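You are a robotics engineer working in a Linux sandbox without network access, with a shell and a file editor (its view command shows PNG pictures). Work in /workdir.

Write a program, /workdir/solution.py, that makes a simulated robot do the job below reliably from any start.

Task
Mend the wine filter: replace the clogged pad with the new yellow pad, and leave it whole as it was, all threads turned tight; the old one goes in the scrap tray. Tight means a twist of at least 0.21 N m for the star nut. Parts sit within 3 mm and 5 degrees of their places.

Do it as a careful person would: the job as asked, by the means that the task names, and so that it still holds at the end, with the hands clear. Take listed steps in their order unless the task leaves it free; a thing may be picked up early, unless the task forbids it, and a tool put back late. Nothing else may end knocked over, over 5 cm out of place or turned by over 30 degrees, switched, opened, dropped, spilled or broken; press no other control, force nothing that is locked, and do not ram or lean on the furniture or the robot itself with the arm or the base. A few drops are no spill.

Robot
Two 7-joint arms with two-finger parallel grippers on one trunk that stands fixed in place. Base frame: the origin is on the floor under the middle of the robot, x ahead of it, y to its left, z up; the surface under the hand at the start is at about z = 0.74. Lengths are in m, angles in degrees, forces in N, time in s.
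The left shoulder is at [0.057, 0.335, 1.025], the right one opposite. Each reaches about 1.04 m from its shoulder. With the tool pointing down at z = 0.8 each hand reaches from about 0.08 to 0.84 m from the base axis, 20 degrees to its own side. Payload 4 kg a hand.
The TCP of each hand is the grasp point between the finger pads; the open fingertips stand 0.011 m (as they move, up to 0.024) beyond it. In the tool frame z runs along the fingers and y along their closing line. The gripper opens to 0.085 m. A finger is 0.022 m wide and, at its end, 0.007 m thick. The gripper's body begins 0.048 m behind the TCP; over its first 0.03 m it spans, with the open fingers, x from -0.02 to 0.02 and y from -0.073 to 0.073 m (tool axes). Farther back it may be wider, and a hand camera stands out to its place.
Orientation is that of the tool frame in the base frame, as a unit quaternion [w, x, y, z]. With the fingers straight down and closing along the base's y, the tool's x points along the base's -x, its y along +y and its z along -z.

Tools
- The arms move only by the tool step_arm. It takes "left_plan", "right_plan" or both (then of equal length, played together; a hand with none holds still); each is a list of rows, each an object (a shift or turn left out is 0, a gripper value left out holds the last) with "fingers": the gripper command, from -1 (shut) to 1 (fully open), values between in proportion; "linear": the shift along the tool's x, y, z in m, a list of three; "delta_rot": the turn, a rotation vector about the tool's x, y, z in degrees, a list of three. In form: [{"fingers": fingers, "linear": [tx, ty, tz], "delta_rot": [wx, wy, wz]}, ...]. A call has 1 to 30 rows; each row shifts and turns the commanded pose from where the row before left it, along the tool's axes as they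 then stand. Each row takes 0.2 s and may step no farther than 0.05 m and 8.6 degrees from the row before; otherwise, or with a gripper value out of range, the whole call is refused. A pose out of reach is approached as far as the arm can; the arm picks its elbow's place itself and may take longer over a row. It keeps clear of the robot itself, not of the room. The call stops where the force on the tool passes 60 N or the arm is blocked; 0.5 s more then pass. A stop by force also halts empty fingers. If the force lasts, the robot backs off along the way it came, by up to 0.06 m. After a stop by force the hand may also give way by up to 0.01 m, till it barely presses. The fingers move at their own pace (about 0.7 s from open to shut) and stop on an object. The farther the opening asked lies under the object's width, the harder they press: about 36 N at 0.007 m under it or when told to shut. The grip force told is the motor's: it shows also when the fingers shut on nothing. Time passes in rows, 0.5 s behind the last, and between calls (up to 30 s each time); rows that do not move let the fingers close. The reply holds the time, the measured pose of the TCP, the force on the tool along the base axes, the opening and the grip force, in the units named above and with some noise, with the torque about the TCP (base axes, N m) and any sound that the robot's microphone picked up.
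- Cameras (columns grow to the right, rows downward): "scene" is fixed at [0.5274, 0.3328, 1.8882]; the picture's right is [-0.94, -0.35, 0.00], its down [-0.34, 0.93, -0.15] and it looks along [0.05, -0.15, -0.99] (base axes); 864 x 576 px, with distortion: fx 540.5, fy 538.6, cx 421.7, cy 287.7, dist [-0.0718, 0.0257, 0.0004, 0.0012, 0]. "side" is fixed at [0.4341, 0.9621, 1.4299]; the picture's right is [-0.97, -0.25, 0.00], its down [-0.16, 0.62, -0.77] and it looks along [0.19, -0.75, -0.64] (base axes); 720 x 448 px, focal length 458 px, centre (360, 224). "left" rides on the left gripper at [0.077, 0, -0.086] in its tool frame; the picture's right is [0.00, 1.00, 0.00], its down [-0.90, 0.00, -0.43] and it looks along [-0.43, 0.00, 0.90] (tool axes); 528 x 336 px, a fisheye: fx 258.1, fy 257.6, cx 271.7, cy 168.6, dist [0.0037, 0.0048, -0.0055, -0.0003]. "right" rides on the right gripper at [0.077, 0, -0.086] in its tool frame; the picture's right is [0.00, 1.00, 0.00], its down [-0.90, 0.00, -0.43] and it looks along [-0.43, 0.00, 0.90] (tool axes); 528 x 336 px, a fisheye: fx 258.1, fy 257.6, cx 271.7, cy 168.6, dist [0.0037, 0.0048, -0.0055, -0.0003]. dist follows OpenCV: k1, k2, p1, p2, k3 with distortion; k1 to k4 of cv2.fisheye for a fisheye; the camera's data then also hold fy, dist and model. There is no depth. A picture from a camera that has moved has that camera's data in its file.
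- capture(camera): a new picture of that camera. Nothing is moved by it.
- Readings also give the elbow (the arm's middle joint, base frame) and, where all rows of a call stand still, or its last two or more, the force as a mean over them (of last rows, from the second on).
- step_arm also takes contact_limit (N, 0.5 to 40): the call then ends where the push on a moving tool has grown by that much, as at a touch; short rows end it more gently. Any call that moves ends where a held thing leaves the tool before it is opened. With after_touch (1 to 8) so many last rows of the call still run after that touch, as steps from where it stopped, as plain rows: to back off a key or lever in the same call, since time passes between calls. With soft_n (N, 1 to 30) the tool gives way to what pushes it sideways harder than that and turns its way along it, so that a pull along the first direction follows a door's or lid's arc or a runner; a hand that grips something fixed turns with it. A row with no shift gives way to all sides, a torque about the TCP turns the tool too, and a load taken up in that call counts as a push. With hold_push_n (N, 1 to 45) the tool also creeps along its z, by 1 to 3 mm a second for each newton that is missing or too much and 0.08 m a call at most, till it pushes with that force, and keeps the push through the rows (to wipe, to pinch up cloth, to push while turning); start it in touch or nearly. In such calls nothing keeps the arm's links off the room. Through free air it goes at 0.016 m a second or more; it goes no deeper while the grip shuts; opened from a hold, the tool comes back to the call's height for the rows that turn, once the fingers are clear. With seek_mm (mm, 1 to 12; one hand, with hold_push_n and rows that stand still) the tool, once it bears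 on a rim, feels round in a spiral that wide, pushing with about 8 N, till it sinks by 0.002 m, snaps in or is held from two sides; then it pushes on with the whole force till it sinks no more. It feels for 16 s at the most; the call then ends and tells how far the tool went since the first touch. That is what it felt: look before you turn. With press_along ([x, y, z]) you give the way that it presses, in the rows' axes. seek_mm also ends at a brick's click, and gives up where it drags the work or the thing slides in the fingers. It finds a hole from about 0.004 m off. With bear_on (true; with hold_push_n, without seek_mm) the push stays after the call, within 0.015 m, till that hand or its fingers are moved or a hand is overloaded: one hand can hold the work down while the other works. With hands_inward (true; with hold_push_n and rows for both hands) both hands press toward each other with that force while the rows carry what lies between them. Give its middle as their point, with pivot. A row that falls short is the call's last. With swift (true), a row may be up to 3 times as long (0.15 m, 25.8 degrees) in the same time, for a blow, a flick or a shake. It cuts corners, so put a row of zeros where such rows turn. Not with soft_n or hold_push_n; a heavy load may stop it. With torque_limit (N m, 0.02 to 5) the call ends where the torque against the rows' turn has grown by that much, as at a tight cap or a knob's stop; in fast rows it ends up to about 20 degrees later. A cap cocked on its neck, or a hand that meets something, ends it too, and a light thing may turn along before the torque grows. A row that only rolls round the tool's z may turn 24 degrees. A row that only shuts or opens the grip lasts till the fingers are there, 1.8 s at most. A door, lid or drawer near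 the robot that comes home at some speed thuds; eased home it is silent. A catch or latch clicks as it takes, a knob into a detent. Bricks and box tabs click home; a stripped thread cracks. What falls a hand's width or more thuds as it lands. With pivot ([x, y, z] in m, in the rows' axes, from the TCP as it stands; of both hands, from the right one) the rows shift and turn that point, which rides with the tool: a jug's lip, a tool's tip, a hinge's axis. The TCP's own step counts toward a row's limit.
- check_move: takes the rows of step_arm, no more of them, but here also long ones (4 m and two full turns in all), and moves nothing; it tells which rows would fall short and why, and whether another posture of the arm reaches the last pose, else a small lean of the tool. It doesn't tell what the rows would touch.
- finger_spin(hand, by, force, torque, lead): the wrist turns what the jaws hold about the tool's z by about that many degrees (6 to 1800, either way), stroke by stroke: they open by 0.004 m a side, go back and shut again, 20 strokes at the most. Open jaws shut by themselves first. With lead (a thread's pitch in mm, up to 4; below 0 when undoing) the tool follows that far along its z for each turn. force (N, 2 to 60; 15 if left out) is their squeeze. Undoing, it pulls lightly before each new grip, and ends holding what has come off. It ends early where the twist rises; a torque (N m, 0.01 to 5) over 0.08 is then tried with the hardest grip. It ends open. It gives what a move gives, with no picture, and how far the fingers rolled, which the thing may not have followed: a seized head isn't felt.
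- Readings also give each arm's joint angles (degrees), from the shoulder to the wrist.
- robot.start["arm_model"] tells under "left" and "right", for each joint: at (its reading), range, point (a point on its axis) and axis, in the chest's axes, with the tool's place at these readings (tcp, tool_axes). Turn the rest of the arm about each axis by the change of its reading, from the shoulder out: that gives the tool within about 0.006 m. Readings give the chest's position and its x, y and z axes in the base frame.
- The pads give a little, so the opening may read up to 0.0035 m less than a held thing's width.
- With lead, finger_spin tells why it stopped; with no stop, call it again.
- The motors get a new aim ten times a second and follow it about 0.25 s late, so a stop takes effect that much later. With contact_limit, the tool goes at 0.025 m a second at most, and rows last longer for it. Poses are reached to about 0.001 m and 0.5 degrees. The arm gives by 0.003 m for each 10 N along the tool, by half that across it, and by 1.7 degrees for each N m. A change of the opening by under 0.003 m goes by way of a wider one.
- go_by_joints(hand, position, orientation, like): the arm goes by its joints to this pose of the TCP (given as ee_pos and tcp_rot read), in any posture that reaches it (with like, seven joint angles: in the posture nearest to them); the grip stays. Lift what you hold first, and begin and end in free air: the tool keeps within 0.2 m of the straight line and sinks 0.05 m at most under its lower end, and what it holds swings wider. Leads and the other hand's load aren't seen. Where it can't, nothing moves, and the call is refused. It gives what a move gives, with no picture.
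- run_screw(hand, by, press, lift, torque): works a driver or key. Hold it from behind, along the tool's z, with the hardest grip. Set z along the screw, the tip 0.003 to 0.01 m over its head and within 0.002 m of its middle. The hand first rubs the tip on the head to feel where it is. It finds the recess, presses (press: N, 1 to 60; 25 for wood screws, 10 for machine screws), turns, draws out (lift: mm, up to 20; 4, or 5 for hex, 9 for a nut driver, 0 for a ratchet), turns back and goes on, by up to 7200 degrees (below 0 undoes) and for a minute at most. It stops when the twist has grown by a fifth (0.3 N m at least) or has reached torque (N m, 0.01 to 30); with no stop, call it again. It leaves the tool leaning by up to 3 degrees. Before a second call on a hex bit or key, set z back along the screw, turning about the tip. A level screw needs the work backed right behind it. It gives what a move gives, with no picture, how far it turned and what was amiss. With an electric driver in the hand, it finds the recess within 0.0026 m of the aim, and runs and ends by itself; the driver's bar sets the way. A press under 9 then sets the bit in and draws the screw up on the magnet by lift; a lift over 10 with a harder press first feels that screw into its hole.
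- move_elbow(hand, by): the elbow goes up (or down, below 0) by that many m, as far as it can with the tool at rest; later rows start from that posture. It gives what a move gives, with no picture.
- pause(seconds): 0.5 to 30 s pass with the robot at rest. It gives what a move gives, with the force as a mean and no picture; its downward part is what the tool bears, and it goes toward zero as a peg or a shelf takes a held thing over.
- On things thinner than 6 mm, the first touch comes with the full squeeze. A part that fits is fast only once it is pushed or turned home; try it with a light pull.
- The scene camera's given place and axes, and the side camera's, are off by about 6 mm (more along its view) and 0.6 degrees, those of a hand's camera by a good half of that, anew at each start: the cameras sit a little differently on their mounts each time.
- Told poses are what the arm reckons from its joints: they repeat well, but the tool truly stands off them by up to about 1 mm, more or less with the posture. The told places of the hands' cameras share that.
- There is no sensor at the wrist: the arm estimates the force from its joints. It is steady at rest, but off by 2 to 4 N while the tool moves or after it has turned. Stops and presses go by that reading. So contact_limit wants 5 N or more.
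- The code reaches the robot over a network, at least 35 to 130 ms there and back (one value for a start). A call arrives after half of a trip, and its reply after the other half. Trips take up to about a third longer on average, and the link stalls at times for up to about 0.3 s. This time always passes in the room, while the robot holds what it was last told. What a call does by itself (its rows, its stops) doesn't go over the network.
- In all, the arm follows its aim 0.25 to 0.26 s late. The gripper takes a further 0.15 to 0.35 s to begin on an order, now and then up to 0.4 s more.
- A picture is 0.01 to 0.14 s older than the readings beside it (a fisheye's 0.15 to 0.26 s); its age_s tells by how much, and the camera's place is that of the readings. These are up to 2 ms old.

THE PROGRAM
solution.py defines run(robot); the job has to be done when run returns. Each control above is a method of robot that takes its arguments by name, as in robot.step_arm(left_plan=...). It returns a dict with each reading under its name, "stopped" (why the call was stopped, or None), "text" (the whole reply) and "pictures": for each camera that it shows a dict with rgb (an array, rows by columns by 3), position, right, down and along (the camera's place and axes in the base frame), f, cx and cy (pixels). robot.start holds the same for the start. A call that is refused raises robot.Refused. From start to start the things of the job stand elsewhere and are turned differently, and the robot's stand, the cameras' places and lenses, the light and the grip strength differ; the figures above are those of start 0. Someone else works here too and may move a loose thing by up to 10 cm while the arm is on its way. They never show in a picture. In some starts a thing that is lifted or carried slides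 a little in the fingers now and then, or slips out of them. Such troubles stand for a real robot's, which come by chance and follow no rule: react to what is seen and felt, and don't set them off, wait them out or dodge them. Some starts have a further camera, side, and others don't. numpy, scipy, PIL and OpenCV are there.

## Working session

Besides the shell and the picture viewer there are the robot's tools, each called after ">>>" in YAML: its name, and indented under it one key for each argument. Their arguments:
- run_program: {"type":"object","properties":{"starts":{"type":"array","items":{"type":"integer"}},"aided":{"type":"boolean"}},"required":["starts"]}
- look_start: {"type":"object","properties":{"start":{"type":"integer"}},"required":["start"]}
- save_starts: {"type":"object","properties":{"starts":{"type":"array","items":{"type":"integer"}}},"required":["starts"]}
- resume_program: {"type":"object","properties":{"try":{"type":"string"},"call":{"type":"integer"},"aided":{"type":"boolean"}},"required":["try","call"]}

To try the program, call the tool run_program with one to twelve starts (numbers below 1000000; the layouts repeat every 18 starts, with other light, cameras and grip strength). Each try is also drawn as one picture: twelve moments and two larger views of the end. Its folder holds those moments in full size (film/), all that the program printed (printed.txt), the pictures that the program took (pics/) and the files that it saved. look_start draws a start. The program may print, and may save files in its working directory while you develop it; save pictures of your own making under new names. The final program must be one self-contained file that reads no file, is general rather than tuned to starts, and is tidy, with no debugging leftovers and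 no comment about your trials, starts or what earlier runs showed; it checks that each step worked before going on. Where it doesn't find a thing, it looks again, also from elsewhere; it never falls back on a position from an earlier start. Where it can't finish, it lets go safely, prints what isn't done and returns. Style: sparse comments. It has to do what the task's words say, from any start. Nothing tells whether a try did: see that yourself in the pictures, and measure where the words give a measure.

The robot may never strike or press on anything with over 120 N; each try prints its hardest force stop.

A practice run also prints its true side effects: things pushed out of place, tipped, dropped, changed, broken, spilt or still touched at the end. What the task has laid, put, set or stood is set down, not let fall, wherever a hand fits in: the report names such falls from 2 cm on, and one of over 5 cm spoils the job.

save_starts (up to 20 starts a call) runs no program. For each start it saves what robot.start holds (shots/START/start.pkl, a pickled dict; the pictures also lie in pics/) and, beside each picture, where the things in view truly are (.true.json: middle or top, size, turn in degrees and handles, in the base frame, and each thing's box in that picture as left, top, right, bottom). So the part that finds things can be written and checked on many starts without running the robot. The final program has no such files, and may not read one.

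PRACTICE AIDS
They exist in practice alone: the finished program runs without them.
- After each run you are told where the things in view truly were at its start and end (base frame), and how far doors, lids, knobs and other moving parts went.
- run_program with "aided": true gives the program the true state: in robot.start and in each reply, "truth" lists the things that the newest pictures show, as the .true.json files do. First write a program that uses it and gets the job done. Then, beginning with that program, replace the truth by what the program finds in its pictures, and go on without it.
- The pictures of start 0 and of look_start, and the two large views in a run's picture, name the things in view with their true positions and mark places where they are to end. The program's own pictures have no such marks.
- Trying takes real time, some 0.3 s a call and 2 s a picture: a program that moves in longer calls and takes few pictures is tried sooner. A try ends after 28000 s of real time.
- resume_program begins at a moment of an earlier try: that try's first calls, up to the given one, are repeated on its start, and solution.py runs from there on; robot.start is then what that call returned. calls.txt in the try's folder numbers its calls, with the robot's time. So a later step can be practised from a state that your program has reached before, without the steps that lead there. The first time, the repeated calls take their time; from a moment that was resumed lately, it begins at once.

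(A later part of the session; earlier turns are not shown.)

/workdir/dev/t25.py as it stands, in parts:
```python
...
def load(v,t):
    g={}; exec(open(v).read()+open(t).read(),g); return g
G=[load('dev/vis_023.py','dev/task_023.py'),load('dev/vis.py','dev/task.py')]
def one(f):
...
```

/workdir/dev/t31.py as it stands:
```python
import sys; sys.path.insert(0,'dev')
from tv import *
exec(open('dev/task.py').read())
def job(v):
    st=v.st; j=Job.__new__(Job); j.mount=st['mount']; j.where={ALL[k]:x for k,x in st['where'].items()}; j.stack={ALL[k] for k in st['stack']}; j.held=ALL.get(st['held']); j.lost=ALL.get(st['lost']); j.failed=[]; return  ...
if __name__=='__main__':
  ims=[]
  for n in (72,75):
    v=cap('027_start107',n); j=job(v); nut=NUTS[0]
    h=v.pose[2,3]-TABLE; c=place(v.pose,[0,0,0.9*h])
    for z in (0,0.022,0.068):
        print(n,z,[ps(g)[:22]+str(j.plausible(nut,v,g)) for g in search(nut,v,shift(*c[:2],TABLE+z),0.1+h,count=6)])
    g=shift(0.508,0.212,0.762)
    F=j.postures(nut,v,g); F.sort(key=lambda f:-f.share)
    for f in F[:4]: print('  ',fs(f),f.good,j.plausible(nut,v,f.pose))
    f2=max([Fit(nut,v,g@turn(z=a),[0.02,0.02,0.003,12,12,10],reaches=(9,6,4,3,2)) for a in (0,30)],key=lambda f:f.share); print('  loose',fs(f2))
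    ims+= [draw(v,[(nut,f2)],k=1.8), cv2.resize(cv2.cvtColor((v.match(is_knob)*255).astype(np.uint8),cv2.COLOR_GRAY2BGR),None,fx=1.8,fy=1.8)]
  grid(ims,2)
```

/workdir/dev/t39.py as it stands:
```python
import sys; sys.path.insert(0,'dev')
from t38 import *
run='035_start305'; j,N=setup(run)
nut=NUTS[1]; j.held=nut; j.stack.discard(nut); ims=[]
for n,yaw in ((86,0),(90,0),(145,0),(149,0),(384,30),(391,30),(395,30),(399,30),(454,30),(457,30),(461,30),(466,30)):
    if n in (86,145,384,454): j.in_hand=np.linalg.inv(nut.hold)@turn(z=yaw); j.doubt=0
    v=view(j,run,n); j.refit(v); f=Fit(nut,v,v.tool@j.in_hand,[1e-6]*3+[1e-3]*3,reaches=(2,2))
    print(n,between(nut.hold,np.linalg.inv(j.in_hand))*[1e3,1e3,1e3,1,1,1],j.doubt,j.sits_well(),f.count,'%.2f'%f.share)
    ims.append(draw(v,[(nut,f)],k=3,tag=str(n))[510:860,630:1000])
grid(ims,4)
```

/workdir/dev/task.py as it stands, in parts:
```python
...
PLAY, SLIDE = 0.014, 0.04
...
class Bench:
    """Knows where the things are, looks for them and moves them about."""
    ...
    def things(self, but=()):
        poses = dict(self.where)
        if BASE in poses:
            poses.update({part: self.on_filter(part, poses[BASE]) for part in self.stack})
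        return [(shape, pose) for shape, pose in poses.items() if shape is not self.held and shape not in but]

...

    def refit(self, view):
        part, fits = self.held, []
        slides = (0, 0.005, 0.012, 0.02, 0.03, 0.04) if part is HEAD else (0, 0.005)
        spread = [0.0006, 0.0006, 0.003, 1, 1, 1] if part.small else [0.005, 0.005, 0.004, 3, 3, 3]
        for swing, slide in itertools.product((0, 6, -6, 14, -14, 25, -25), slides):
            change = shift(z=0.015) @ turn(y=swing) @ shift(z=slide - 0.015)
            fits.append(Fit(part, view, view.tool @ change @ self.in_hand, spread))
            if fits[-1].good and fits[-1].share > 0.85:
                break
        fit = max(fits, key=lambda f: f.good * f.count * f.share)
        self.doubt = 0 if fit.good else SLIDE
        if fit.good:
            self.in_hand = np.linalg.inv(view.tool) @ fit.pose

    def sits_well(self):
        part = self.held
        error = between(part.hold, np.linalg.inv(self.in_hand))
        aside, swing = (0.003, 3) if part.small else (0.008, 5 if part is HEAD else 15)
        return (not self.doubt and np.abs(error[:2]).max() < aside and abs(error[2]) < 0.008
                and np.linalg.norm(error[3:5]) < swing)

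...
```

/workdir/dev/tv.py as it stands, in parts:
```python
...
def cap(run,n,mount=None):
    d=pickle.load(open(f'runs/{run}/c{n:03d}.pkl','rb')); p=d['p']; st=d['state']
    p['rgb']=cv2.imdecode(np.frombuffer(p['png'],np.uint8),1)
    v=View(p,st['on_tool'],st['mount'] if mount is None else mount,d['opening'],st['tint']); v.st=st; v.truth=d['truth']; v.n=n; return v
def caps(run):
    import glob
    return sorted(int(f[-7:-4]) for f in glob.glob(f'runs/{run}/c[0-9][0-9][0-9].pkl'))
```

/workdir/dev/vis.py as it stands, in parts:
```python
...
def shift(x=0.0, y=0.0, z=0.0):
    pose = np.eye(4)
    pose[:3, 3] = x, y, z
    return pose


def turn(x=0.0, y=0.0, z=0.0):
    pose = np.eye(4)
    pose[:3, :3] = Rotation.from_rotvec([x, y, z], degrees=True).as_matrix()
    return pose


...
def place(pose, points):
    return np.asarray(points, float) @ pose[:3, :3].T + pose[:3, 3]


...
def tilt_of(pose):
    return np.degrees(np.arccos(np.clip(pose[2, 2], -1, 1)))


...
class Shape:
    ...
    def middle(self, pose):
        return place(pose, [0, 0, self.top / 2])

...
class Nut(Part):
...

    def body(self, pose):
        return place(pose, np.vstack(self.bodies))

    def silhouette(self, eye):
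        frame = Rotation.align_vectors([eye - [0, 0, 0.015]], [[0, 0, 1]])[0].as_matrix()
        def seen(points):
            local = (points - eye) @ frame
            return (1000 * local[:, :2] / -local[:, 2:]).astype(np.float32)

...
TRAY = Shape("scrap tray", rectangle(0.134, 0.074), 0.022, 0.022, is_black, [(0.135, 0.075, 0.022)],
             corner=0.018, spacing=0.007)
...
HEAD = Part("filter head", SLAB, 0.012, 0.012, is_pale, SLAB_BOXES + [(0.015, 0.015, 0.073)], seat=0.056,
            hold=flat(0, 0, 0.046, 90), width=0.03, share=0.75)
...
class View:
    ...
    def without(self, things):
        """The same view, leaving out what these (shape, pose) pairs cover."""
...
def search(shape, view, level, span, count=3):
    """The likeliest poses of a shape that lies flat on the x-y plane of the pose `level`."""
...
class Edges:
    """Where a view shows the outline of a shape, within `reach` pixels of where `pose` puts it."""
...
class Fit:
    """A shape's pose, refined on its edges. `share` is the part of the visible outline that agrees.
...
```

View /workdir/pics/m.png

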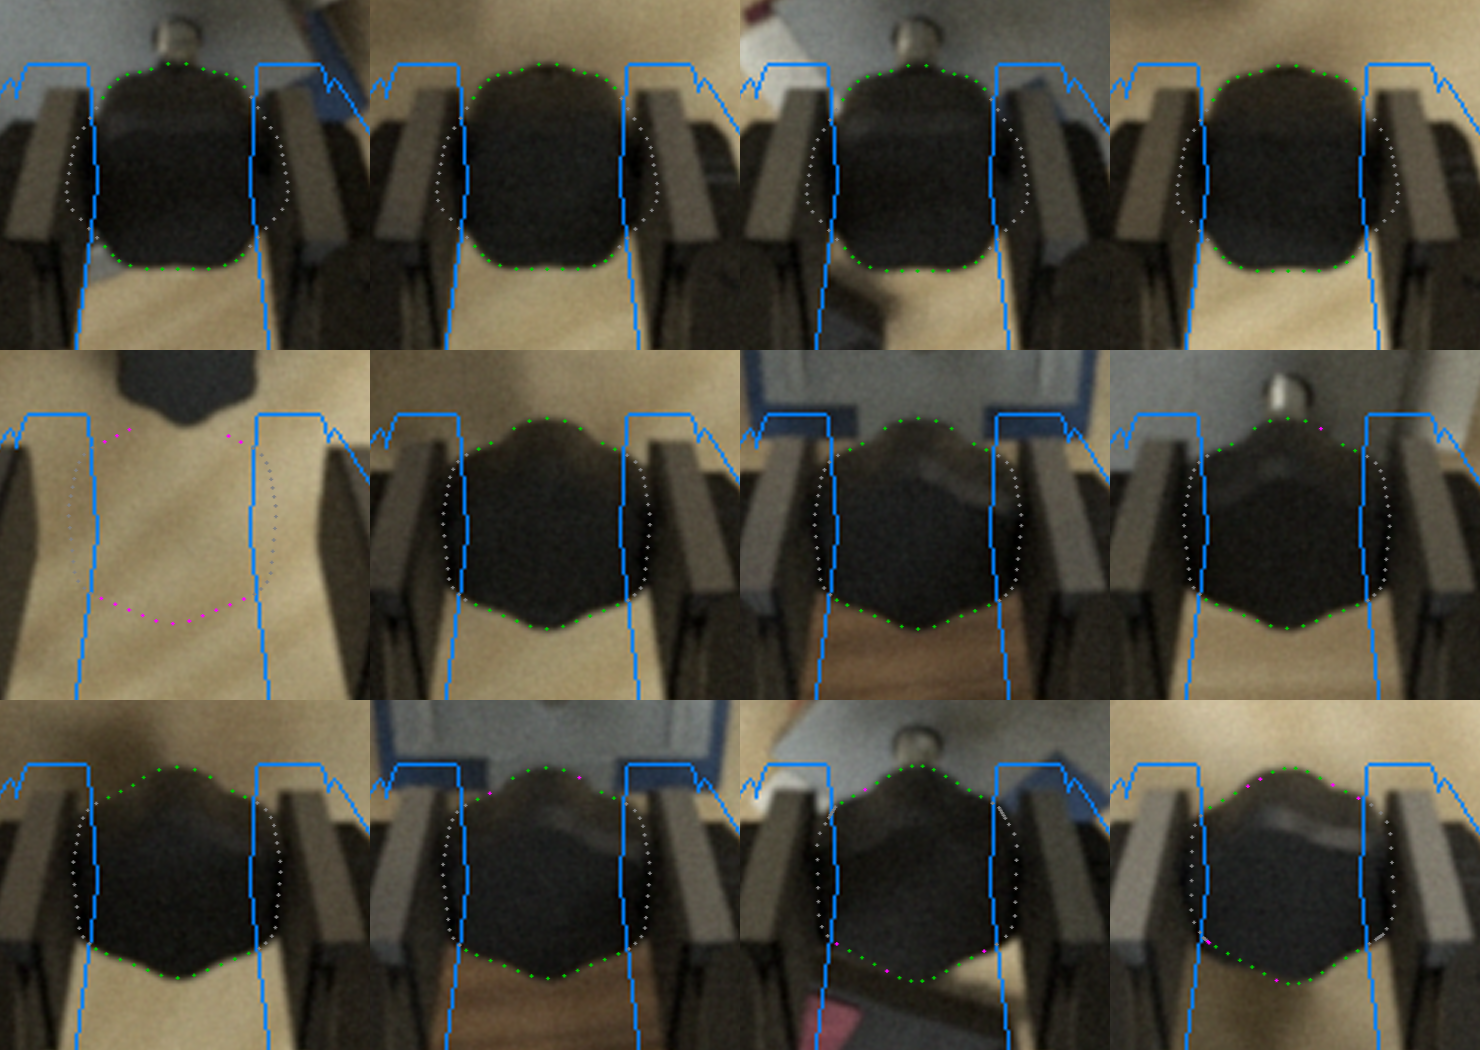

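```bash
cd /workdir && python3 - <<'E'
import re,glob
for r in sorted(glob.glob('runs/0[23]*_start*/log.txt')):
    if not re.search('runs/0(2[0-9]|3[0-9])',r): continue
    L=open(r).read().split('\n'); out=[]
    for i,l in enumerate(L):
        m=re.search(r'refit (\w+) star nut \[(.*?)\]',l)
        if m:
            v=[float(x) for x in m[2].split()]
            w=next(re.search(r' w([\d.]+)/',k)[1] for k in L[i::-1] if re.search(r' w([\d.]+)/',k))
            if abs(v[3])<5 and abs(v[4])<5: out.append('%.0f:%s'%(v[5],w))
    if out: print(r[5:18],' '.join(out[:22]))
E
grep -n "def grasps" -A14 dev/task_028.py dev/task_023.py | cut -c1-170
```

```text
020_start0/lo -0:28.3 -0:28.3 -0:28.3 -0:28.3 -0:28.3 -0:28.3 -0:28.3 -0:28.3 -0:28.3 -0:28.3
020_start10/l 0:28.3 0:28.3 -0:28.3 -1:28.3 -0:28.3 -1:28.3 -0:28.3 -0:28.3 -0:28.3 -0:28.3
020_start11/l 0:28.4 -0:28.4 0:28.4 0:28.4
020_start12/l 0:28.4 1:28.4 0:28.4 0:28.4 0:28.4 -0:28.4 1:28.4 -0:28.4 -0:28.4 0:28.4 0:28.4 0:28.4 1:28.4 1:28.4 1:28.4 1:28.4 1:28.4 1:28.4 1:28.4 1:28.4
020_start13/l 0:28.6 0:28.6 0:28.6 0:28.6 0:28.6 0:28.6 -0:28.6 0:28.6 0:28.6 0:28.6 -0:28.6 -0:28.6 -0:28.6 -0:28.6 -0:28.6
020_start14/l 0:28.4 0:28.4 0:28.4 1:28.4 0:28.4 1:28.4 1:28.4 -0:28.4 1:28.4 1:28.4
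020_start15/l 0:28.3 0:28.3 1:28.3 0:28.3 -0:28.3 -1:28.3 -0:28.3 0:28.3 -1:28.3 -0:28.3
020_start17/l 0:28.4 0:28.4 0:28.4 0:28.4
020_start2/lo -0:28.5 -0:28.5 0:28.5 0:28.5 -0:28.5 -0:28.5 -0:28.5 0:28.5 1:28.5 1:28.5
020_start4/lo 0:28.4 0:28.4 0:28.4 0:28.4
020_start5/lo 0:28.5 0:28.5 0:28.5 0:28.5
020_start7/lo 0:28.3 0:28.3 0:28.3 -0:28.3 -0:28.3 -0:28.3 0:28.3 0:28.3 -0:28.3 -0:28.3 -0:28.3 -0:28.3 -0:28.3 -0:28.3 -0:28.3 -0:28.3 -0:28.3
021_start11/l 0:28.4 0:28.4 0:28.4 0:28.4 0:28.4 0:28.4 1:28.4 0:28.4 0:28.4 0:28.4
021_start15/l -0:28.3 -0:28.3 0:28.3 -0:28.3 -0:28.3 -1:28.3 -0:28.3 -0:28.3 -1:28.3 -1:28.3
021_start17/l 0:28.4 0:28.4 0:28.4 0:28.4 -0:28.4 -1:28.4 -0:28.4 -0:28.4 -1:28.4 -1:28.4
021_start19/l 1:28.5 1:28.5 0:28.5 0:28.5 0:28.5 -0:28.5 0:28.5 0:28.5 0:28.5 0:28.5
021_start20/l -0:28.4 -0:28.4 0:28.4 -0:28.4
021_start21/l 0:28.4 0:28.4 -0:28.4 -0:28.4 -0:28.4 -1:28.4 -1:28.4 0:28.4 -0:28.4 -0:28.4
021_start24/l 0:28.4 0:28.4 0:28.4 0:28.4 0:28.4 -0:28.4 -0:28.4 0:28.4 0:28.4 -0:28.4
021_start26/l -0:28.3 -0:28.3 0:28.3 0:28.3 0:28.3 -0:28.3 0:28.3 0:28.3 0:28.3 0:28.3 0:28.3 0:28.3 -0:28.3 -0:28.3 -0:28.3 0:28.3
021_start27/l 0:28.4 1:28.4 0:28.4 0:28.4 -0:28.4 -1:28.4 -0:28.4 -0:28.4 -0:28.4 -0:28.4 -1:28.4 -0:28.4 -0:28.4 -1:28.4 -1:28.4 -1:28.4
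021_start34/l 0:28.4 0:28.4 0:28.4 0:28.4 1:28.4 1:28.4 1:28.4 0:28.4 0:28.4 1:28.4 1:28.4 1:28.4
021_start4/lo 0:28.4 0:28.4 0:28.4 0:28.4 -0:28.4 -0:28.4 0:28.4 -0:28.4 -0:28.4 0:28.4
021_start5/lo 0:28.5 0:28.5 -0:28.5 -0:28.5 -0:28.5 -0:28.5 -0:28.5 -0:28.5 -0:28.5 -0:28.5
022_start20/l -0:28.4 -0:28.4 0:28.4
022_start36/l 0:28.5 0:28.5 0:28.5 0:28.5 -0:28.5 -0:28.5 0:28.5 0:28.5 -0:28.5
022_start37/l 0:28.5 1:28.5 -0:28.5 -0:28.5 0:28.5 1:28.5 0:28.5 1:28.5 1:28.5 0:28.5 -0:28.5 0:28.5 0:28.5
022_start39/l 0:28.5 0:28.5 0:28.5 0:28.5 0:28.5 1:28.5 1:28.5 0:28.5 0:28.5 1:28.5 -0:28.5
022_start4/lo 0:28.4 0:28.4 -0:28.4 0:28.4 0:28.4 0:28.4 0:28.4 0:28.4 -1:28.4 0:28.4 -0:28.4 -0:28.4 0:28.4 0:28.4 -0:28.4 -0:28.4 -0:28.4 -0:28.4 -1:28.4 -1:28.4 -1:28.4 -1:28.4
022_start41/l 0:28.4 1:28.4 0:28.4 0:28.4 1:28.8 0:28.4 -0:28.4 -0:28.4 0:28.4 0:28.4 0:28.4
022_start43/l 0:28.5 0:28.5 -0:28.5 -0:28.5 -0:28.5 0:28.5
022_start46/l 0:28.5 0:28.5 0:28.5 0:28.5 -1:28.5 -1:28.5 -0:28.5 -0:28.5 -0:28.5 -1:28.5 -1:28.5 -1:28.8 -1:28.8 -1:28.5 0:28.5 -0:28.5
022_start48/l -0:28.4 -0:28.4 -0:28.4 -0:28.4 -0:28.4
022_start49/l 0:28.3
022_start50/l 0:28.4 0:28.4 0:28.4 0:28.4 0:28.4 0:28.4 1:28.4 -0:28.4 0:28.4 -0:28.4 0:28.4 1:28.4 1:28.4
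022_start53/l 0:28.3 0:28.3 0:28.3 0:28.3
026_start102/ 1:28.3 1:28.3 0:28.3 -0:28.3
027_start102/ 0:28.3 31:32.9 31:32.9 -0:28.3 -0:28.3 -30:32.9 30:32.9 30:32.9 30:32.9 30:32.9 29:32.9 -30:32.9 -30:32.9 -30:32.9
027_start106/ -0:28.5 -0:28.5 0:28.5
027_start107/ 0:28.4
027_start20/l 0:28.4 0:28.4 0:28.7 0:28.7 -30:32.8 30:32.8 29:32.8 29:32.8 -30:32.8 -30:32.8 30:32.8 30:32.8 29:32.8
027_start36/l -0:28.5 30:32.7 30:32.7 0:28.5 -0:28.5 30:32.7 30:32.7 29:32.7 -30:32.7 -30:32.7 -30:32.7 -28:32.4
027_start39/l 0:28.5 -30:32.8 30:32.8 29:32.8 0:28.5 -30:32.8 -30:32.8 -30:32.8 -30:32.8 -30:32.8 -30:32.8 -30:32.8 -30:32.8
027_start43/l -0:28.5 0:28.8 0:28.8 -0:28.5 0:28.5 30:32.9 30:32.9 30:32.9 30:32.9 30:32.9 30:32.9 -30:32.9 -30:32.9 30:32.9 -30:32.9 -30:32.9 -29:32.9
027_start48/l 0:28.4 -0:28.4 -0:28.4 30:32.7 30:32.7 -30:32.7 -30:32.7 -30:32.7 -29:32.7 31:32.7 30:32.7 30:32.7 30:32.7 30:32.7 -30:32.7 -30:32.7 -30:32.7
027_start49/l 0:28.3 -30:32.9 -30:32.9 -0:28.3 -0:28.3 -30:32.9 -30:32.9 -31:32.9 -31:32.9 -31:32.9 30:32.9 30:32.9 30:32.9
027_start53/l 0:28.3 -30:32.8 -30:32.8 0:28.3 0:28.3 30:32.8 30:32.8 30:32.8 30:32.8 30:32.8 29:32.8 30:32.8 30:32.8 29:32.8
027_start55/l 0:28.3 0:28.3 0:28.3 0:28.3 -30:32.9 -30:32.9 -30:32.9 -30:32.9 30:32.9 30:32.9 30:32.9 30:32.9
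027_start56/l 1:28.5 1:28.5 0:28.5 31:32.7 31:32.7 30:32.7 30:32.7 29:32.7 30:32.7 29:32.7 -30:32.7 -30:32.7 -31:32.7
031_start106/ 30:32.9 30:32.9
032_start107/ 31:33.2 31:33.2
033_start203/ 0:28.3 0:28.3 0:28.3 0:28.3 -30:32.8 -31:32.8 -31:32.8 30:32.8 29:32.8 29:32.8 29:32.8
033_start57/l 0:28.4
033_start58/l 0:28.3 -0:28.3 -0:28.3 -0:28.3 30:32.8 30:32.8 30:32.8 -30:32.8 30:32.8 30:32.8 30:32.8
033_start59/l 0:28.3 0:28.3 0:28.3 0:28.3 -30:32.9 -30:32.9 -30:32.9 30:32.9 30:32.9 29:32.9 -30:32.9 -30:32.9 -31:32.9 -31:32.9
033_start60/l 0:28.4 -0:28.4 0:28.4 0:28.4 30:32.8 30:32.8 30:32.8 30:32.8 30:32.8 -30:32.8 31:32.8 -30:32.8 -30:32.8 -30:32.8 -30:32.8
033_start61/l -0:28.4 -0:28.4 0:28.4 30:32.8 -30:32.8 -30:32.8 30:32.8 30:32.8 -30:32.8 -30:32.8 -30:32.8 -30:32.8 -30:32.8 -30:32.8
033_start62/l -0:28.3 -0:28.3 -0:28.3 -0:28.3 29:32.9 29:32.9 29:32.9 -30:32.9 30:32.9 30:32.9 29:32.9
033_start63/l 1:28.3 1:28.3 0:28.3 0:28.3 30:32.8 30:32.8 30:32.8 30:32.8 30:32.8 30:32.8 30:32.8 30:32.8 30:32.8 30:32.8
033_start64/l 0:28.5 0:28.5 0:28.5 30:32.8 30:32.8 -30:32.8 -30:32.8
033_start65/l 0:28.5 -30:32.8 -30:32.8 0:28.5 30:32.8 28:32.4 -30:32.8 -30:32.8 -30:32.8 -30:32.8 -30:32.8 -29:32.8 -30:32.8 -30:32.8 -30:32.8 -30:32.8 -30:32.8 -30:32.8 -30:32.8
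033_start68/l -0:28.3 0:28.3 0:28.3 30:32.8 29:32.8 -30:32.8 -30:32.8 -30:32.8 30:32.8 30:32.8 30:32.8 31:32.8 31:32.3 31:32.3 30:32.8 30:32.8 30:32.8 30:32.8 30:32.8
033_start69/l 0:28.4 0:28.4 0:28.4
034_start69/l 30:32.8 30:32.8
dev/task_028.py:496:    def grasps(self, part, pose):
dev/task_028.py-497-        """The ways to take a part as it lies: the tool's pose, the part's width there, and a penalty."""
dev/task_028.py-498-        if part.small:
dev/task_028.py-499-            body = place(pose, np.vstack(part.bodies))
dev/task_028.py-500-            height = body[:, 2].min() + (part.hold[2, 3] if tilt_of(pose) < 45 else 0.027)
dev/task_028.py-501-            first = yaw_of(pose) if abs(pose[2, 2]) > 0.5 else np.degrees(np.arctan2(pose[1, 2], pose[0, 2]))
dev/task_028.py-502-            for heading in first + np.arange(0, 360, 15):
dev/task_028.py-503-                local = place(turn(z=-heading), body)
dev/task_028.py-504-                middle = place(turn(z=heading), (local.min(axis=0) + local.max(axis=0)) / 2)
dev/task_028.py-505-                yield tool_at(*middle[:2], height, heading), np.ptp(local[:, 1]) - 0.0015, 30 * np.ptp(local[:, 1])
dev/task_028.py-506-            return
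dev/task_028.py-507-        for twin in (pose, pose @ turn(z=180)):
dev/task_028.py-508-            tool = twin @ part.hold
dev/task_028.py-509-            yield tool, part.width, 0
dev/task_028.py-510-            if tilt_of(pose) > 8:
--
dev/task_023.py:585:    def grasps_from_above(self, pose):
dev/task_023.py-586-        """The tool poses at which a toppled nut can be taken, each with its width there."""
dev/task_023.py-587-        if tilt_of(pose) > 135:
dev/task_023.py-588-            ways = [(0.013, yaw_of(pose) + k, 0.0285) for k in range(0, 360, 60)]
dev/task_023.py-589-        else:
dev/task_023.py-590-            yaw = np.degrees(np.arctan2(pose[1, 2], pose[0, 2]))
dev/task_023.py-591-            ways = [(along, yaw + angle + back, width) for back in (0, 180)
dev/task_023.py-592-                    for along, angle, width in ((Nut.KNOB_MIDDLE, 0, 0.033), (0.013, 90, 0.026), (0, 0, 0.0175))]
dev/task_023.py-593-        height = self.support(pose, NUTS) + 0.027
dev/task_023.py-594-        return [(tool_at(*place(pose, [0, 0, along])[:2], height, heading), width) for along, heading, width in ways]
dev/task_023.py-595-
dev/task_023.py-596-    def put_aside(self, part, goal, side=None):
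dev/task_023.py-597-        """Take a part, if it is not yet held, and lay it at the pose that `goal()` gives."""
dev/task_023.py-598-        if self.held is not part:
dev/task_023.py-599-            self.pick(part, None if part is self.lost else side)
```

```bash
cd /workdir && python3 - <<'E'
s=open('dev/vis.py').read()
s=s.replace('''    def body(self, pose):
        return place(pose, np.vstack(self.bodies))
''','''    def body(self, pose):
        """Points on what the fingers feel, whose flats lie where the outline has its lobes."""
        return place(pose @ turn(z=30), np.vstack(self.bodies))
''')
open('dev/vis.py','w').write(s)
s=open('dev/task.py').read()
old=s[s.index('    def refit(self, view):'):s.index('    def sits_well')]
new='''    def refit(self, view):
        part, fits = self.held, []
        slides = (0, 0.005, 0.012, 0.02, 0.03, 0.04) if part is HEAD else (0, 0.005)
        spread = [0.0006, 0.0006, 0.003, 1, 1, 4] if part.small else [0.005, 0.005, 0.004, 3, 3, 3]
        if part.small:
            view = view.without([(thing, pose) for thing, pose in self.things() if thing is TRAY])
        for swing, slide in itertools.product((0, 6, -6, 14, -14, 25, -25), slides):
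            change = shift(z=0.015) @ turn(y=swing) @ shift(z=slide - 0.015)
            fits.append(Fit(part, view, view.tool @ change @ self.in_hand, spread))
            if fits[-1].good and fits[-1].share > 0.85:
                break
        fit = max(fits, key=lambda f: f.good * f.share ** 2 * (1 if part.small else f.count / (f.share or 1)))
        self.doubt = 0 if fit.good else SLIDE
        if fit.good:
            self.in_hand = np.linalg.inv(view.tool) @ fit.pose

'''
s=s.replace(old,new)
open('dev/task.py','w').write(s)
E
cat > dev/t40.py <<'E'
import sys,re,glob; sys.path.insert(0,'dev')
from t31 import *
from multiprocessing import Pool
src=open('dev/task_035.py').read(); ns=dict(globals()); exec(src,ns); old=ns['Bench'].refit
def one(a):
    run,n=a
    d=pickle.load(open(f'runs/{run}/c{n:03d}.pkl','rb')); st=d['state']
    if not st['held'] or 'nut' not in st['held'] or not d['truth']: return
    v=cap(run,n); st.setdefault('lost',None); out=[]
    T=[t for t in v.truth if t['name']=='star nut']
    if not T: return
    for fn in (old,Bench.refit):
        j=job(v); j.in_hand=st['in_hand']; j.doubt=0; fn(j,v); p=v.tool@j.in_hand; mid=j.held.middle(p)
        t=min(T,key=lambda t:np.linalg.norm(t['centre']-mid))
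        out.append((np.linalg.norm(t['centre']-mid)*1e3,tilt_of(p)-t['tilt'],j.doubt>0,j.sits_well()))
    cov=0
    if TRAY in j.where:
        w=v.without([(TRAY,j.where[TRAY])]); a=Edges(j.held,v,p,2).seen.sum(); b=Edges(j.held,w,p,2).seen.sum(); cov=1-b/max(a,1)
    return run,n,t['tilt'],cov,out
if __name__=='__main__':
    A=[(r[5:],n) for r in sorted(glob.glob('runs/02[0-27]_start*')+glob.glob('runs/033_start*')) for n in caps(r[5:])]
    R=[r for r in Pool(8).map(one,A,chunksize=20) if r]
    pickle.dump(R,open('/tmp/t40.pkl','wb'))
    for k in (0,1):
        e=np.array([r[4][k] for r in R],float); print(len(R),'pos',np.percentile(e[:,0],[50,90,99]),'tilt>3',(np.abs(e[:,1])>3).sum(),'doubt',e[:,2].sum(),'well',e[:,3].sum())
    for r in R:
        if r[3]>0.1 or any(abs(o[1])>3 or o[2] for o in r[4]): print(r[0],r[1],'tilt',r[2],'cov %.2f'%r[3],['%.1f %.0f d%d w%d'%o for o in r[4]])
E
nproc; OMP_NUM_THREADS=1 timeout 560 python3 dev/t40.py
```

```text
2
913 pos [ 1.65  3.07 11.21] tilt>3 93 doubt 29.0 well 626.0
913 pos [ 1.63  2.96 11.13] tilt>3 88 doubt 24.0 well 629.0
020_start12 327 tilt 0 cov 0.00 ['0.4 1 d0 w1', '0.8 5 d0 w0']
020_start12 401 tilt 1 cov 0.36 ['1.9 -0 d0 w1', '2.2 -0 d0 w1']
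020_start12 413 tilt 1 cov 0.38 ['1.8 -0 d0 w1', '1.9 -0 d0 w1']
020_start12 424 tilt 1 cov 0.38 ['2.1 0 d0 w1', '2.3 -0 d0 w1']
020_start13 324 tilt 0 cov 0.00 ['7.5 15 d0 w0', '4.3 2 d0 w1']
020_start13 332 tilt 16 cov 0.00 ['8.1 -16 d1 w0', '8.1 -16 d1 w0']
020_start13 414 tilt 0 cov 0.00 ['2.6 7 d0 w0', '1.0 1 d0 w1']
020_start13 417 tilt 7 cov 0.00 ['0.8 -5 d0 w0', '0.8 -5 d0 w0']
020_start13 444 tilt 0 cov 0.26 ['2.6 0 d0 w1', '2.2 0 d0 w1']
020_start15 110 tilt 0 cov 0.12 ['1.1 1 d0 w1', '1.4 1 d0 w1']
020_start15 440 tilt 1 cov 0.21 ['1.3 -1 d0 w1', '1.4 -1 d0 w1']
020_start7 110 tilt 1 cov 0.12 ['1.3 -1 d0 w1', '1.3 -1 d0 w1']
020_start7 113 tilt 1 cov 0.00 ['1.2 12 d0 w0', '1.0 12 d0 w0']
020_start7 342 tilt 0 cov 0.36 ['1.3 0 d0 w1', '1.1 0 d0 w1']
020_start7 417 tilt 0 cov 0.38 ['0.8 1 d0 w1', '1.1 1 d0 w1']
020_start7 428 tilt 0 cov 0.38 ['0.8 1 d0 w1', '1.0 1 d0 w1']
020_start7 439 tilt 0 cov 0.38 ['1.5 1 d0 w1', '1.5 1 d0 w1']
021_start15 115 tilt 0 cov 0.16 ['1.7 1 d0 w1', '1.9 0 d0 w1']
021_start15 418 tilt 0 cov 0.39 ['2.0 0 d0 w1', '1.9 0 d0 w1']
021_start17 119 tilt 0 cov 0.13 ['1.8 1 d0 w1', '1.8 1 d0 w1']
021_start17 405 tilt 1 cov 0.42 ['1.5 0 d0 w1', '1.3 0 d0 w1']
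021_start24 120 tilt 0 cov 0.00 ['3.1 0 d1 w0', '3.1 0 d1 w0']
021_start24 124 tilt 0 cov 0.00 ['3.1 0 d1 w0', '2.1 5 d0 w0']
021_start26 399 tilt 1 cov 0.25 ['1.9 -0 d0 w1', '2.0 -0 d0 w1']
021_start26 412 tilt 1 cov 0.26 ['2.1 -0 d0 w1', '2.4 -0 d0 w1']
021_start26 423 tilt 1 cov 0.25 ['2.5 -0 d0 w1', '2.6 -0 d0 w1']
021_start27 401 tilt 0 cov 0.55 ['2.0 0 d0 w1', '2.1 0 d0 w1']
021_start27 414 tilt 0 cov 0.55 ['1.7 0 d0 w1', '1.8 0 d0 w1']
021_start34 412 tilt 0 cov 0.46 ['1.9 1 d0 w1', '1.8 1 d0 w1']
021_start4 119 tilt 0 cov 0.12 ['1.5 0 d0 w1', '1.6 0 d0 w1']
021_start4 371 tilt 0 cov 0.00 ['6.8 25 d0 w0', '8.1 6 d0 w0']
021_start4 374 tilt 24 cov 0.00 ['7.4 -24 d1 w0', '7.4 -24 d1 w0']
021_start4 457 tilt 0 cov 0.00 ['6.7 174 d0 w0', '6.7 174 d0 w0']
021_start4 461 tilt 96 cov 0.00 ['7.7 7 d0 w0', '7.5 0 d0 w0']
021_start4 523 tilt 91 cov 0.11 ['1.6 -6 d0 w0', '1.7 -1 d0 w0']
022_start36 157 tilt 90 cov 0.00 ['0.8 -3 d0 w0', '0.9 -3 d0 w0']
022_start36 541 tilt 90 cov 0.00 ['2.3 5 d0 w0', '2.4 5 d0 w0']
022_start37 444 tilt 90 cov 0.00 ['11.2 6 d0 w0', '2.2 -3 d0 w0']
022_start37 447 tilt 5 cov 0.00 ['11.9 -4 d0 w0', '11.9 -4 d0 w0']
022_start39 121 tilt 0 cov 0.00 ['1.6 0 d0 w1', '0.7 5 d0 w0']
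022_start39 391 tilt 2 cov 0.41 ['2.3 1 d0 w0', '0.8 -1 d0 w0']
022_start39 491 tilt 66 cov 0.00 ['3.2 7 d0 w0', '1.9 -0 d0 w0']
022_start39 561 tilt 90 cov 0.00 ['1.2 -3 d0 w0', '1.2 -3 d0 w0']
022_start4 110 tilt 2 cov 0.00 ['1.0 5 d0 w0', '4.4 0 d0 w0']
022_start4 557 tilt 0 cov 0.44 ['1.8 1 d0 w1', '1.5 0 d0 w1']
022_start4 638 tilt 180 cov 0.00 ['1.1 -7 d0 w0', '1.4 -8 d0 w0']
022_start4 641 tilt 96 cov 0.00 ['2.1 -4 d0 w0', '1.7 -4 d0 w0']
022_start4 714 tilt 1 cov 0.42 ['2.3 -0 d0 w1', '2.2 -0 d0 w1']
022_start4 724 tilt 0 cov 0.40 ['1.8 1 d0 w1', '1.7 1 d0 w1']
022_start4 736 tilt 0 cov 0.43 ['2.9 1 d1 w0', '1.5 1 d0 w1']
022_start4 739 tilt 1 cov 0.00 ['6.8 -1 d1 w0', '6.8 -1 d1 w0']
022_start43 123 tilt 0 cov 0.22 ['1.2 1 d0 w1', '0.9 1 d0 w1']
022_start46 106 tilt 90 cov 0.00 ['1.0 4 d0 w0', '1.4 -3 d0 w0']
022_start46 210 tilt 1 cov 0.71 ['2.1 2 d0 w0', '3.8 -1 d1 w0']
022_start46 518 tilt 0 cov 0.00 ['17.4 1 d1 w0', '17.4 1 d1 w0']
022_start46 527 tilt 2 cov 0.00 ['13.4 -2 d1 w0', '13.4 -2 d1 w0']
022_start50 353 tilt 65 cov 0.00 ['3.1 25 d1 w0', '3.1 25 d1 w0']
022_start50 356 tilt 65 cov 0.00 ['4.0 25 d1 w0', '4.0 25 d1 w0']
022_start50 375 tilt 66 cov 0.00 ['2.2 24 d1 w0', '2.2 24 d1 w0']
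022_start50 393 tilt 90 cov 0.00 ['1.5 5 d0 w0', '1.5 5 d0 w0']
022_start50 515 tilt 1 cov 0.00 ['14.6 -1 d1 w0', '14.6 -1 d1 w0']
022_start50 550 tilt 90 cov 0.00 ['1.3 5 d0 w0', '1.3 5 d0 w0']
022_start53 114 tilt 0 cov 0.17 ['0.9 0 d0 w1', '0.8 0 d0 w1']
027_start102 381 tilt 64 cov 0.00 ['2.1 5 d0 w0', '2.1 5 d0 w0']
027_start102 384 tilt 60 cov 0.00 ['1.7 4 d0 w0', '1.7 4 d0 w0']
027_start102 416 tilt 1 cov 0.00 ['1.8 3 d0 w0', '2.0 -0 d0 w1']
027_start102 419 tilt 4 cov 0.00 ['1.4 -3 d0 w0', '1.4 -3 d0 w0']
027_start102 502 tilt 0 cov 0.13 ['1.6 1 d0 w1', '1.4 1 d0 w1']
027_start20 65 tilt 0 cov 0.00 ['3.5 0 d1 w0', '3.5 0 d1 w0']
027_start20 68 tilt 0 cov 0.00 ['2.9 0 d1 w0', '1.8 1 d0 w1']
027_start20 440 tilt 90 cov 0.00 ['8.3 -76 d0 w0', '10.5 -65 d0 w0']
027_start20 443 tilt 79 cov 0.00 ['8.2 -79 d1 w0', '10.0 -65 d0 w0']
027_start20 477 tilt 90 cov 0.00 ['6.0 1 d0 w0', '2.1 5 d0 w0']
027_start20 480 tilt 1 cov 0.00 ['7.3 -0 d0 w0', '5.1 4 d0 w0']
027_start20 561 tilt 0 cov 0.00 ['1.9 6 d0 w0', '2.0 1 d0 w1']
027_start20 564 tilt 6 cov 0.00 ['0.9 8 d0 w0', '0.8 -5 d0 w0']
027_start20 616 tilt 91 cov 0.00 ['1.3 -3 d0 w0', '1.5 -3 d0 w0']
027_start20 619 tilt 93 cov 0.00 ['3.2 -4 d0 w0', '3.2 -4 d0 w0']
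027_start20 634 tilt 90 cov 0.00 ['1.7 4 d0 w0', '3.4 2 d0 w0']
027_start20 637 tilt 4 cov 0.00 ['1.8 -4 d1 w0', '1.8 -4 d1 w0']
027_start36 104 tilt 90 cov 0.00 ['1.5 5 d0 w0', '1.6 5 d0 w0']
027_start36 125 tilt 2 cov 0.00 ['3.9 4 d0 w0', '3.9 4 d0 w0']
027_start36 580 tilt 90 cov 0.00 ['3.3 2 d0 w0', '1.5 5 d0 w0']
027_start36 618 tilt 29 cov 0.00 ['10.7 -4 d0 w0', '5.5 -15 d0 w0']
027_start36 621 tilt 53 cov 0.00 ['11.2 -53 d1 w0', '11.2 -53 d1 w0']
027_start39 106 tilt 90 cov 0.00 ['2.6 5 d0 w0', '2.6 4 d0 w0']
027_start39 204 tilt 180 cov 0.00 ['1.2 -13 d0 w0', '1.3 -6 d0 w0']
027_start39 223 tilt 66 cov 0.00 ['0.9 4 d0 w0', '0.6 -0 d0 w0']
027_start39 226 tilt 61 cov 0.00 ['1.0 4 d0 w0', '0.8 4 d0 w0']
027_start39 239 tilt 90 cov 0.00 ['5.2 1 d0 w0', '1.5 -3 d0 w0']
027_start39 567 tilt 0 cov 0.00 ['0.9 1 d0 w1', '0.9 5 d0 w0']
027_start43 107 tilt 1 cov 0.00 ['5.5 -0 d1 w0', '5.5 -0 d1 w0']
027_start43 110 tilt 1 cov 0.00 ['5.6 -1 d1 w0', '5.6 -1 d1 w0']
027_start43 156 tilt 1 cov 0.21 ['1.0 -1 d0 w1', '0.9 -0 d0 w1']
027_start43 466 tilt 1 cov 0.00 ['0.9 3 d0 w0', '0.9 3 d0 w0']
027_start43 469 tilt 4 cov 0.00 ['1.1 -3 d0 w0', '1.1 -3 d0 w0']
027_start43 505 tilt 0 cov 0.00 ['2.9 5 d0 w0', '1.0 0 d0 w1']
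027_start43 564 tilt 1 cov 0.22 ['1.8 4 d0 w0', '1.6 -0 d0 w1']
027_start48 134 tilt 90 cov 0.00 ['3.4 1 d0 w0', '0.4 5 d0 w0']
027_start48 408 tilt 92 cov 0.00 ['5.0 -3 d0 w0', '5.1 -3 d0 w0']
027_start48 578 tilt 1 cov 0.12 ['1.8 1 d0 w1', '1.8 1 d0 w1']
027_start49 104 tilt 90 cov 0.00 ['1.4 7 d0 w0', '1.4 7 d0 w0']
027_start49 138 tilt 90 cov 0.00 ['0.7 7 d0 w0', '0.6 7 d0 w0']
027_start53 133 tilt 0 cov 0.16 ['1.3 0 d0 w1', '1.0 0 d0 w1']
027_start53 445 tilt 90 cov 0.00 ['1.4 4 d0 w0', '1.4 5 d0 w0']
027_start53 448 tilt 4 cov 0.00 ['0.5 -4 d1 w0', '0.5 -4 d1 w0']
027_start53 544 tilt 90 cov 0.00 ['2.8 1 d0 w0', '1.5 4 d0 w0']
027_start53 579 tilt 90 cov 0.00 ['1.0 -3 d0 w0', '3.3 2 d0 w0']
027_start53 582 tilt 3 cov 0.00 ['0.7 -2 d1 w0', '0.7 -2 d1 w0']
027_start55 419 tilt 90 cov 0.00 ['11.8 6 d0 w0', '2.4 -3 d0 w0']
027_start55 422 tilt 6 cov 0.00 ['10.4 1 d0 w0', '16.9 8 d0 w0']
027_start55 474 tilt 91 cov 0.00 ['2.6 -1 d1 w0', '2.6 -1 d1 w0']
027_start55 491 tilt 90 cov 0.00 ['11.8 5 d0 w0', '11.9 5 d0 w0']
027_start55 494 tilt 5 cov 0.00 ['10.8 -5 d1 w0', '10.8 -5 d1 w0']
027_start56 155 tilt 90 cov 0.00 ['0.8 5 d0 w0', '0.8 5 d0 w0']
027_start56 175 tilt 90 cov 0.00 ['3.4 15 d0 w0', '2.7 -4 d0 w0']
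027_start56 179 tilt 14 cov 0.00 ['6.0 -5 d0 w0', '7.8 -2 d0 w0']
027_start56 510 tilt 90 cov 0.00 ['2.0 4 d0 w0', '2.0 4 d0 w0']
033_start203 434 tilt 90 cov 0.00 ['1.3 5 d0 w0', '1.2 5 d0 w0']
033_start203 474 tilt 0 cov 0.00 ['1.1 1 d0 w1', '1.5 4 d0 w0']
033_start58 379 tilt 92 cov 0.00 ['2.6 -3 d0 w0', '2.6 -3 d0 w0']
033_start58 392 tilt 91 cov 0.00 ['1.9 6 d0 w0', '1.5 6 d0 w0']
033_start58 395 tilt 6 cov 0.00 ['0.7 -6 d1 w0', '0.7 -6 d1 w0']
033_start58 492 tilt 120 cov 0.00 ['2.6 -16 d0 w0', '2.6 -16 d0 w0']
033_start58 509 tilt 90 cov 0.00 ['1.9 5 d0 w0', '2.0 5 d0 w0']
033_start58 525 tilt 0 cov 0.00 ['1.5 1 d0 w1', '1.5 5 d0 w0']
033_start59 607 tilt 91 cov 0.00 ['3.1 -1 d1 w0', '2.3 -1 d0 w0']
033_start60 537 tilt 180 cov 0.00 ['4.8 -178 d0 w1', '2.9 -165 d0 w0']
033_start60 540 tilt 180 cov 0.00 ['4.4 -173 d0 w0', '4.3 -173 d0 w0']
033_start60 543 tilt 172 cov 0.00 ['2.7 -158 d0 w0', '2.7 -158 d0 w0']
033_start60 563 tilt 91 cov 0.00 ['1.3 0 d0 w0', '6.8 13 d0 w0']
033_start60 613 tilt 91 cov 0.00 ['1.2 -1 d1 w0', '1.2 -1 d1 w0']
033_start60 631 tilt 90 cov 0.00 ['2.3 5 d0 w0', '2.3 5 d0 w0']
033_start60 634 tilt 5 cov 0.21 ['1.1 2 d0 w0', '1.5 2 d0 w0']
033_start60 652 tilt 0 cov 0.00 ['5.0 25 d0 w0', '1.1 1 d0 w1']
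033_start60 655 tilt 25 cov 0.00 ['4.3 -19 d0 w0', '4.3 -19 d0 w0']
033_start60 685 tilt 90 cov 0.00 ['2.3 5 d0 w0', '2.2 5 d0 w0']
033_start60 688 tilt 5 cov 0.62 ['1.4 2 d0 w0', '1.3 0 d0 w0']
033_start61 115 tilt 0 cov 0.17 ['1.3 0 d0 w1', '1.2 0 d0 w1']
033_start61 455 tilt 151 cov 0.00 ['11.2 -101 d0 w0', '11.2 -101 d0 w0']
033_start61 499 tilt 135 cov 0.00 ['9.2 -44 d0 w0', '6.0 -76 d0 w0']
033_start61 502 tilt 130 cov 0.00 ['8.3 -51 d0 w0', '7.8 -51 d0 w0']
033_start61 523 tilt 1 cov 0.43 ['1.7 1 d0 w0', '2.0 -0 d0 w0']
033_start62 466 tilt 180 cov 0.00 ['1.3 -3 d0 w0', '0.7 -3 d0 w0']
033_start62 470 tilt 93 cov 0.00 ['1.8 -9 d0 w0', '1.4 -2 d0 w0']
033_start62 503 tilt 90 cov 0.00 ['9.2 5 d0 w0', '0.7 2 d0 w0']
033_start62 506 tilt 5 cov 0.00 ['9.4 -5 d0 w0', '9.4 -5 d0 w0']
033_start63 377 tilt 90 cov 0.00 ['5.9 26 d0 w0', '2.0 5 d0 w0']
033_start63 412 tilt 90 cov 0.00 ['0.9 5 d0 w0', '1.0 1 d0 w0']
033_start63 415 tilt 5 cov 0.00 ['1.7 -4 d0 w0', '1.6 -4 d0 w0']
033_start63 545 tilt 163 cov 0.00 ['5.2 -101 d0 w0', '4.7 -102 d0 w0']
033_start64 144 tilt 1 cov 0.43 ['1.6 -1 d0 w0', '1.3 -1 d0 w0']
033_start65 249 tilt 90 cov 0.00 ['7.0 -25 d1 w0', '8.4 -22 d0 w0']
033_start65 266 tilt 90 cov 0.00 ['3.9 4 d0 w0', '3.8 4 d0 w0']
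033_start65 542 tilt 0 cov 0.00 ['3.0 4 d0 w0', '2.0 1 d0 w1']
033_start65 545 tilt 4 cov 0.00 ['2.8 -4 d0 w0', '2.8 -4 d0 w0']
033_start65 622 tilt 0 cov 0.00 ['4.8 24 d0 w0', '0.9 1 d0 w1']
033_start65 625 tilt 24 cov 0.00 ['5.7 -18 d0 w0', '1.4 1 d0 w0']
033_start65 639 tilt 90 cov 0.00 ['2.4 7 d0 w0', '2.2 -3 d0 w0']
033_start65 660 tilt 0 cov 0.00 ['1.5 6 d0 w0', '1.5 6 d0 w0']
033_start65 663 tilt 6 cov 0.00 ['1.2 -4 d0 w0', '1.3 -4 d0 w0']
033_start68 420 tilt 0 cov 0.00 ['17.4 1 d1 w0', '17.4 1 d1 w0']
033_start68 424 tilt 5 cov 0.00 ['16.8 -5 d1 w0', '16.8 -5 d1 w0']
033_start69 116 tilt 0 cov 0.26 ['0.4 0 d0 w1', '0.7 0 d0 w1']
```

```bash
cd /workdir && python3 - <<'E'
s=open('dev/task.py').read()
s=s.replace('''        fit = max(fits, key=lambda f: f.good * f.share ** 2 * (1 if part.small else f.count / (f.share or 1)))
''','''        # A nut's outline tells little of its swing, so another pose must fit clearly better to count.
        fit = max(fits, key=lambda f: f.good * (f.share + 0.15 * (f is fits[0]) if part.small else f.count * f.share))
''')
open('dev/task.py','w').write(s)
s=open('dev/t40.py').read()
s=s.replace("if r[3]>0.1 or any(abs(o[1])>3 or o[2] for o in r[4])","if r[2]<10 and (abs(r[4][1][1])>3 or r[4][1][2])")
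open('dev/t40.py','w').write(s)
E
OMP_NUM_THREADS=1 timeout 560 python3 dev/t40.py; python3 dev/t39.py
```

```text
913 pos [ 1.65  3.07 11.21] tilt>3 93 doubt 29.0 well 626.0
913 pos [ 1.64  3.08 10.81] tilt>3 62 doubt 24.0 well 639.0
020_start13 417 tilt 7 cov 0.00 ['0.8 -5 d0 w0', '0.8 -5 d0 w0']
020_start7 113 tilt 1 cov 0.00 ['1.2 12 d0 w0', '1.0 12 d0 w0']
021_start24 120 tilt 0 cov 0.00 ['3.1 0 d1 w0', '3.1 0 d1 w0']
021_start24 124 tilt 0 cov 0.00 ['3.1 0 d1 w0', '2.1 5 d0 w0']
021_start4 457 tilt 0 cov 0.00 ['6.7 174 d0 w0', '3.5 180 d0 w0']
022_start36 545 tilt 5 cov 0.00 ['1.4 3 d0 w0', '1.4 -3 d0 w0']
022_start37 447 tilt 5 cov 0.00 ['11.9 -4 d0 w0', '11.9 -4 d0 w0']
022_start39 121 tilt 0 cov 0.00 ['1.6 0 d0 w1', '0.7 5 d0 w0']
022_start4 739 tilt 1 cov 0.00 ['6.8 -1 d1 w0', '6.8 -1 d1 w0']
022_start46 210 tilt 1 cov 0.71 ['2.1 2 d0 w0', '3.8 -1 d1 w0']
022_start46 518 tilt 0 cov 0.00 ['17.4 1 d1 w0', '17.4 1 d1 w0']
022_start46 527 tilt 2 cov 0.00 ['13.4 -2 d1 w0', '13.4 -2 d1 w0']
022_start50 515 tilt 1 cov 0.00 ['14.6 -1 d1 w0', '14.6 -1 d1 w0']
027_start102 419 tilt 4 cov 0.00 ['1.4 -3 d0 w0', '1.4 -3 d0 w0']
027_start20 65 tilt 0 cov 0.00 ['3.5 0 d1 w0', '3.5 0 d1 w0']
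027_start20 480 tilt 1 cov 0.00 ['7.3 -0 d0 w0', '5.1 4 d0 w0']
027_start20 564 tilt 6 cov 0.00 ['0.9 8 d0 w0', '0.8 -5 d0 w0']
027_start20 637 tilt 4 cov 0.00 ['1.8 -4 d1 w0', '1.8 -4 d1 w0']
027_start43 107 tilt 1 cov 0.00 ['5.5 -0 d1 w0', '5.5 -0 d1 w0']
027_start43 110 tilt 1 cov 0.00 ['5.6 -1 d1 w0', '5.6 -1 d1 w0']
027_start43 466 tilt 1 cov 0.00 ['0.9 3 d0 w0', '0.9 3 d0 w0']
027_start43 469 tilt 4 cov 0.00 ['1.1 -3 d0 w0', '1.1 -3 d0 w0']
027_start53 448 tilt 4 cov 0.00 ['0.5 -4 d1 w0', '0.5 -4 d1 w0']
027_start53 582 tilt 3 cov 0.00 ['0.7 -2 d1 w0', '0.7 -2 d1 w0']
027_start55 422 tilt 6 cov 0.00 ['10.4 1 d0 w0', '16.9 8 d0 w0']
027_start55 494 tilt 5 cov 0.00 ['10.8 -5 d1 w0', '10.8 -5 d1 w0']
033_start58 395 tilt 6 cov 0.00 ['0.7 -6 d1 w0', '0.7 -6 d1 w0']
033_start60 634 tilt 5 cov 0.26 ['1.1 2 d0 w0', '2.1 -4 d0 w0']
033_start62 506 tilt 5 cov 0.00 ['9.4 -5 d0 w0', '9.4 -5 d0 w0']
033_start63 415 tilt 5 cov 0.00 ['1.7 -4 d0 w0', '1.6 -4 d0 w0']
033_start65 545 tilt 4 cov 0.00 ['2.8 -4 d0 w0', '2.8 -4 d0 w0']
033_start65 663 tilt 6 cov 0.00 ['1.2 -4 d0 w0', '1.3 -4 d0 w0']
033_start68 420 tilt 0 cov 0.00 ['17.4 1 d1 w0', '17.4 1 d1 w0']
033_start68 424 tilt 5 cov 0.00 ['16.8 -5 d1 w0', '16.8 -5 d1 w0']
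86 [-0.11 -0.74  0.46 -0.2  -0.47  0.24] 0 True 25 1.00
90 [ 0.23 -0.72  0.16 -0.02 -0.58 -0.31] 0 True 25 1.00
145 [ 0.25 -0.76  0.51 -0.18 -0.55  0.15] 0 True 25 1.00
149 [ 0.26 -0.86  0.49 -0.42 -0.43  0.28] 0 True 25 1.00
384 [ 0.  0.  0.  0.  0. 30.] 0.04 False 0 0.00
391 [ 1.46  0.09  0.38  0.3  -1.2  29.95] 0 True 20 1.00
395 [ 1.65 -0.04  0.4   0.29 -1.53 29.58] 0 True 22 1.00
399 [ 2.02  0.37 -0.04  0.85 -2.06 29.35] 0 True 19 0.90
454 [ 1.05 -0.15  0.5   0.23 -0.86 31.  ] 0 True 22 1.00
457 [ 1.51  0.21  0.29  0.38 -1.49 31.33] 0 True 21 0.95
461 [ 2.03  0.26 -0.21  0.25 -2.24 30.76] 0 True 18 0.86
466 [ 1.97 -0.77  1.08 -2.82 -2.96 37.35] 0 False 22 0.96
```

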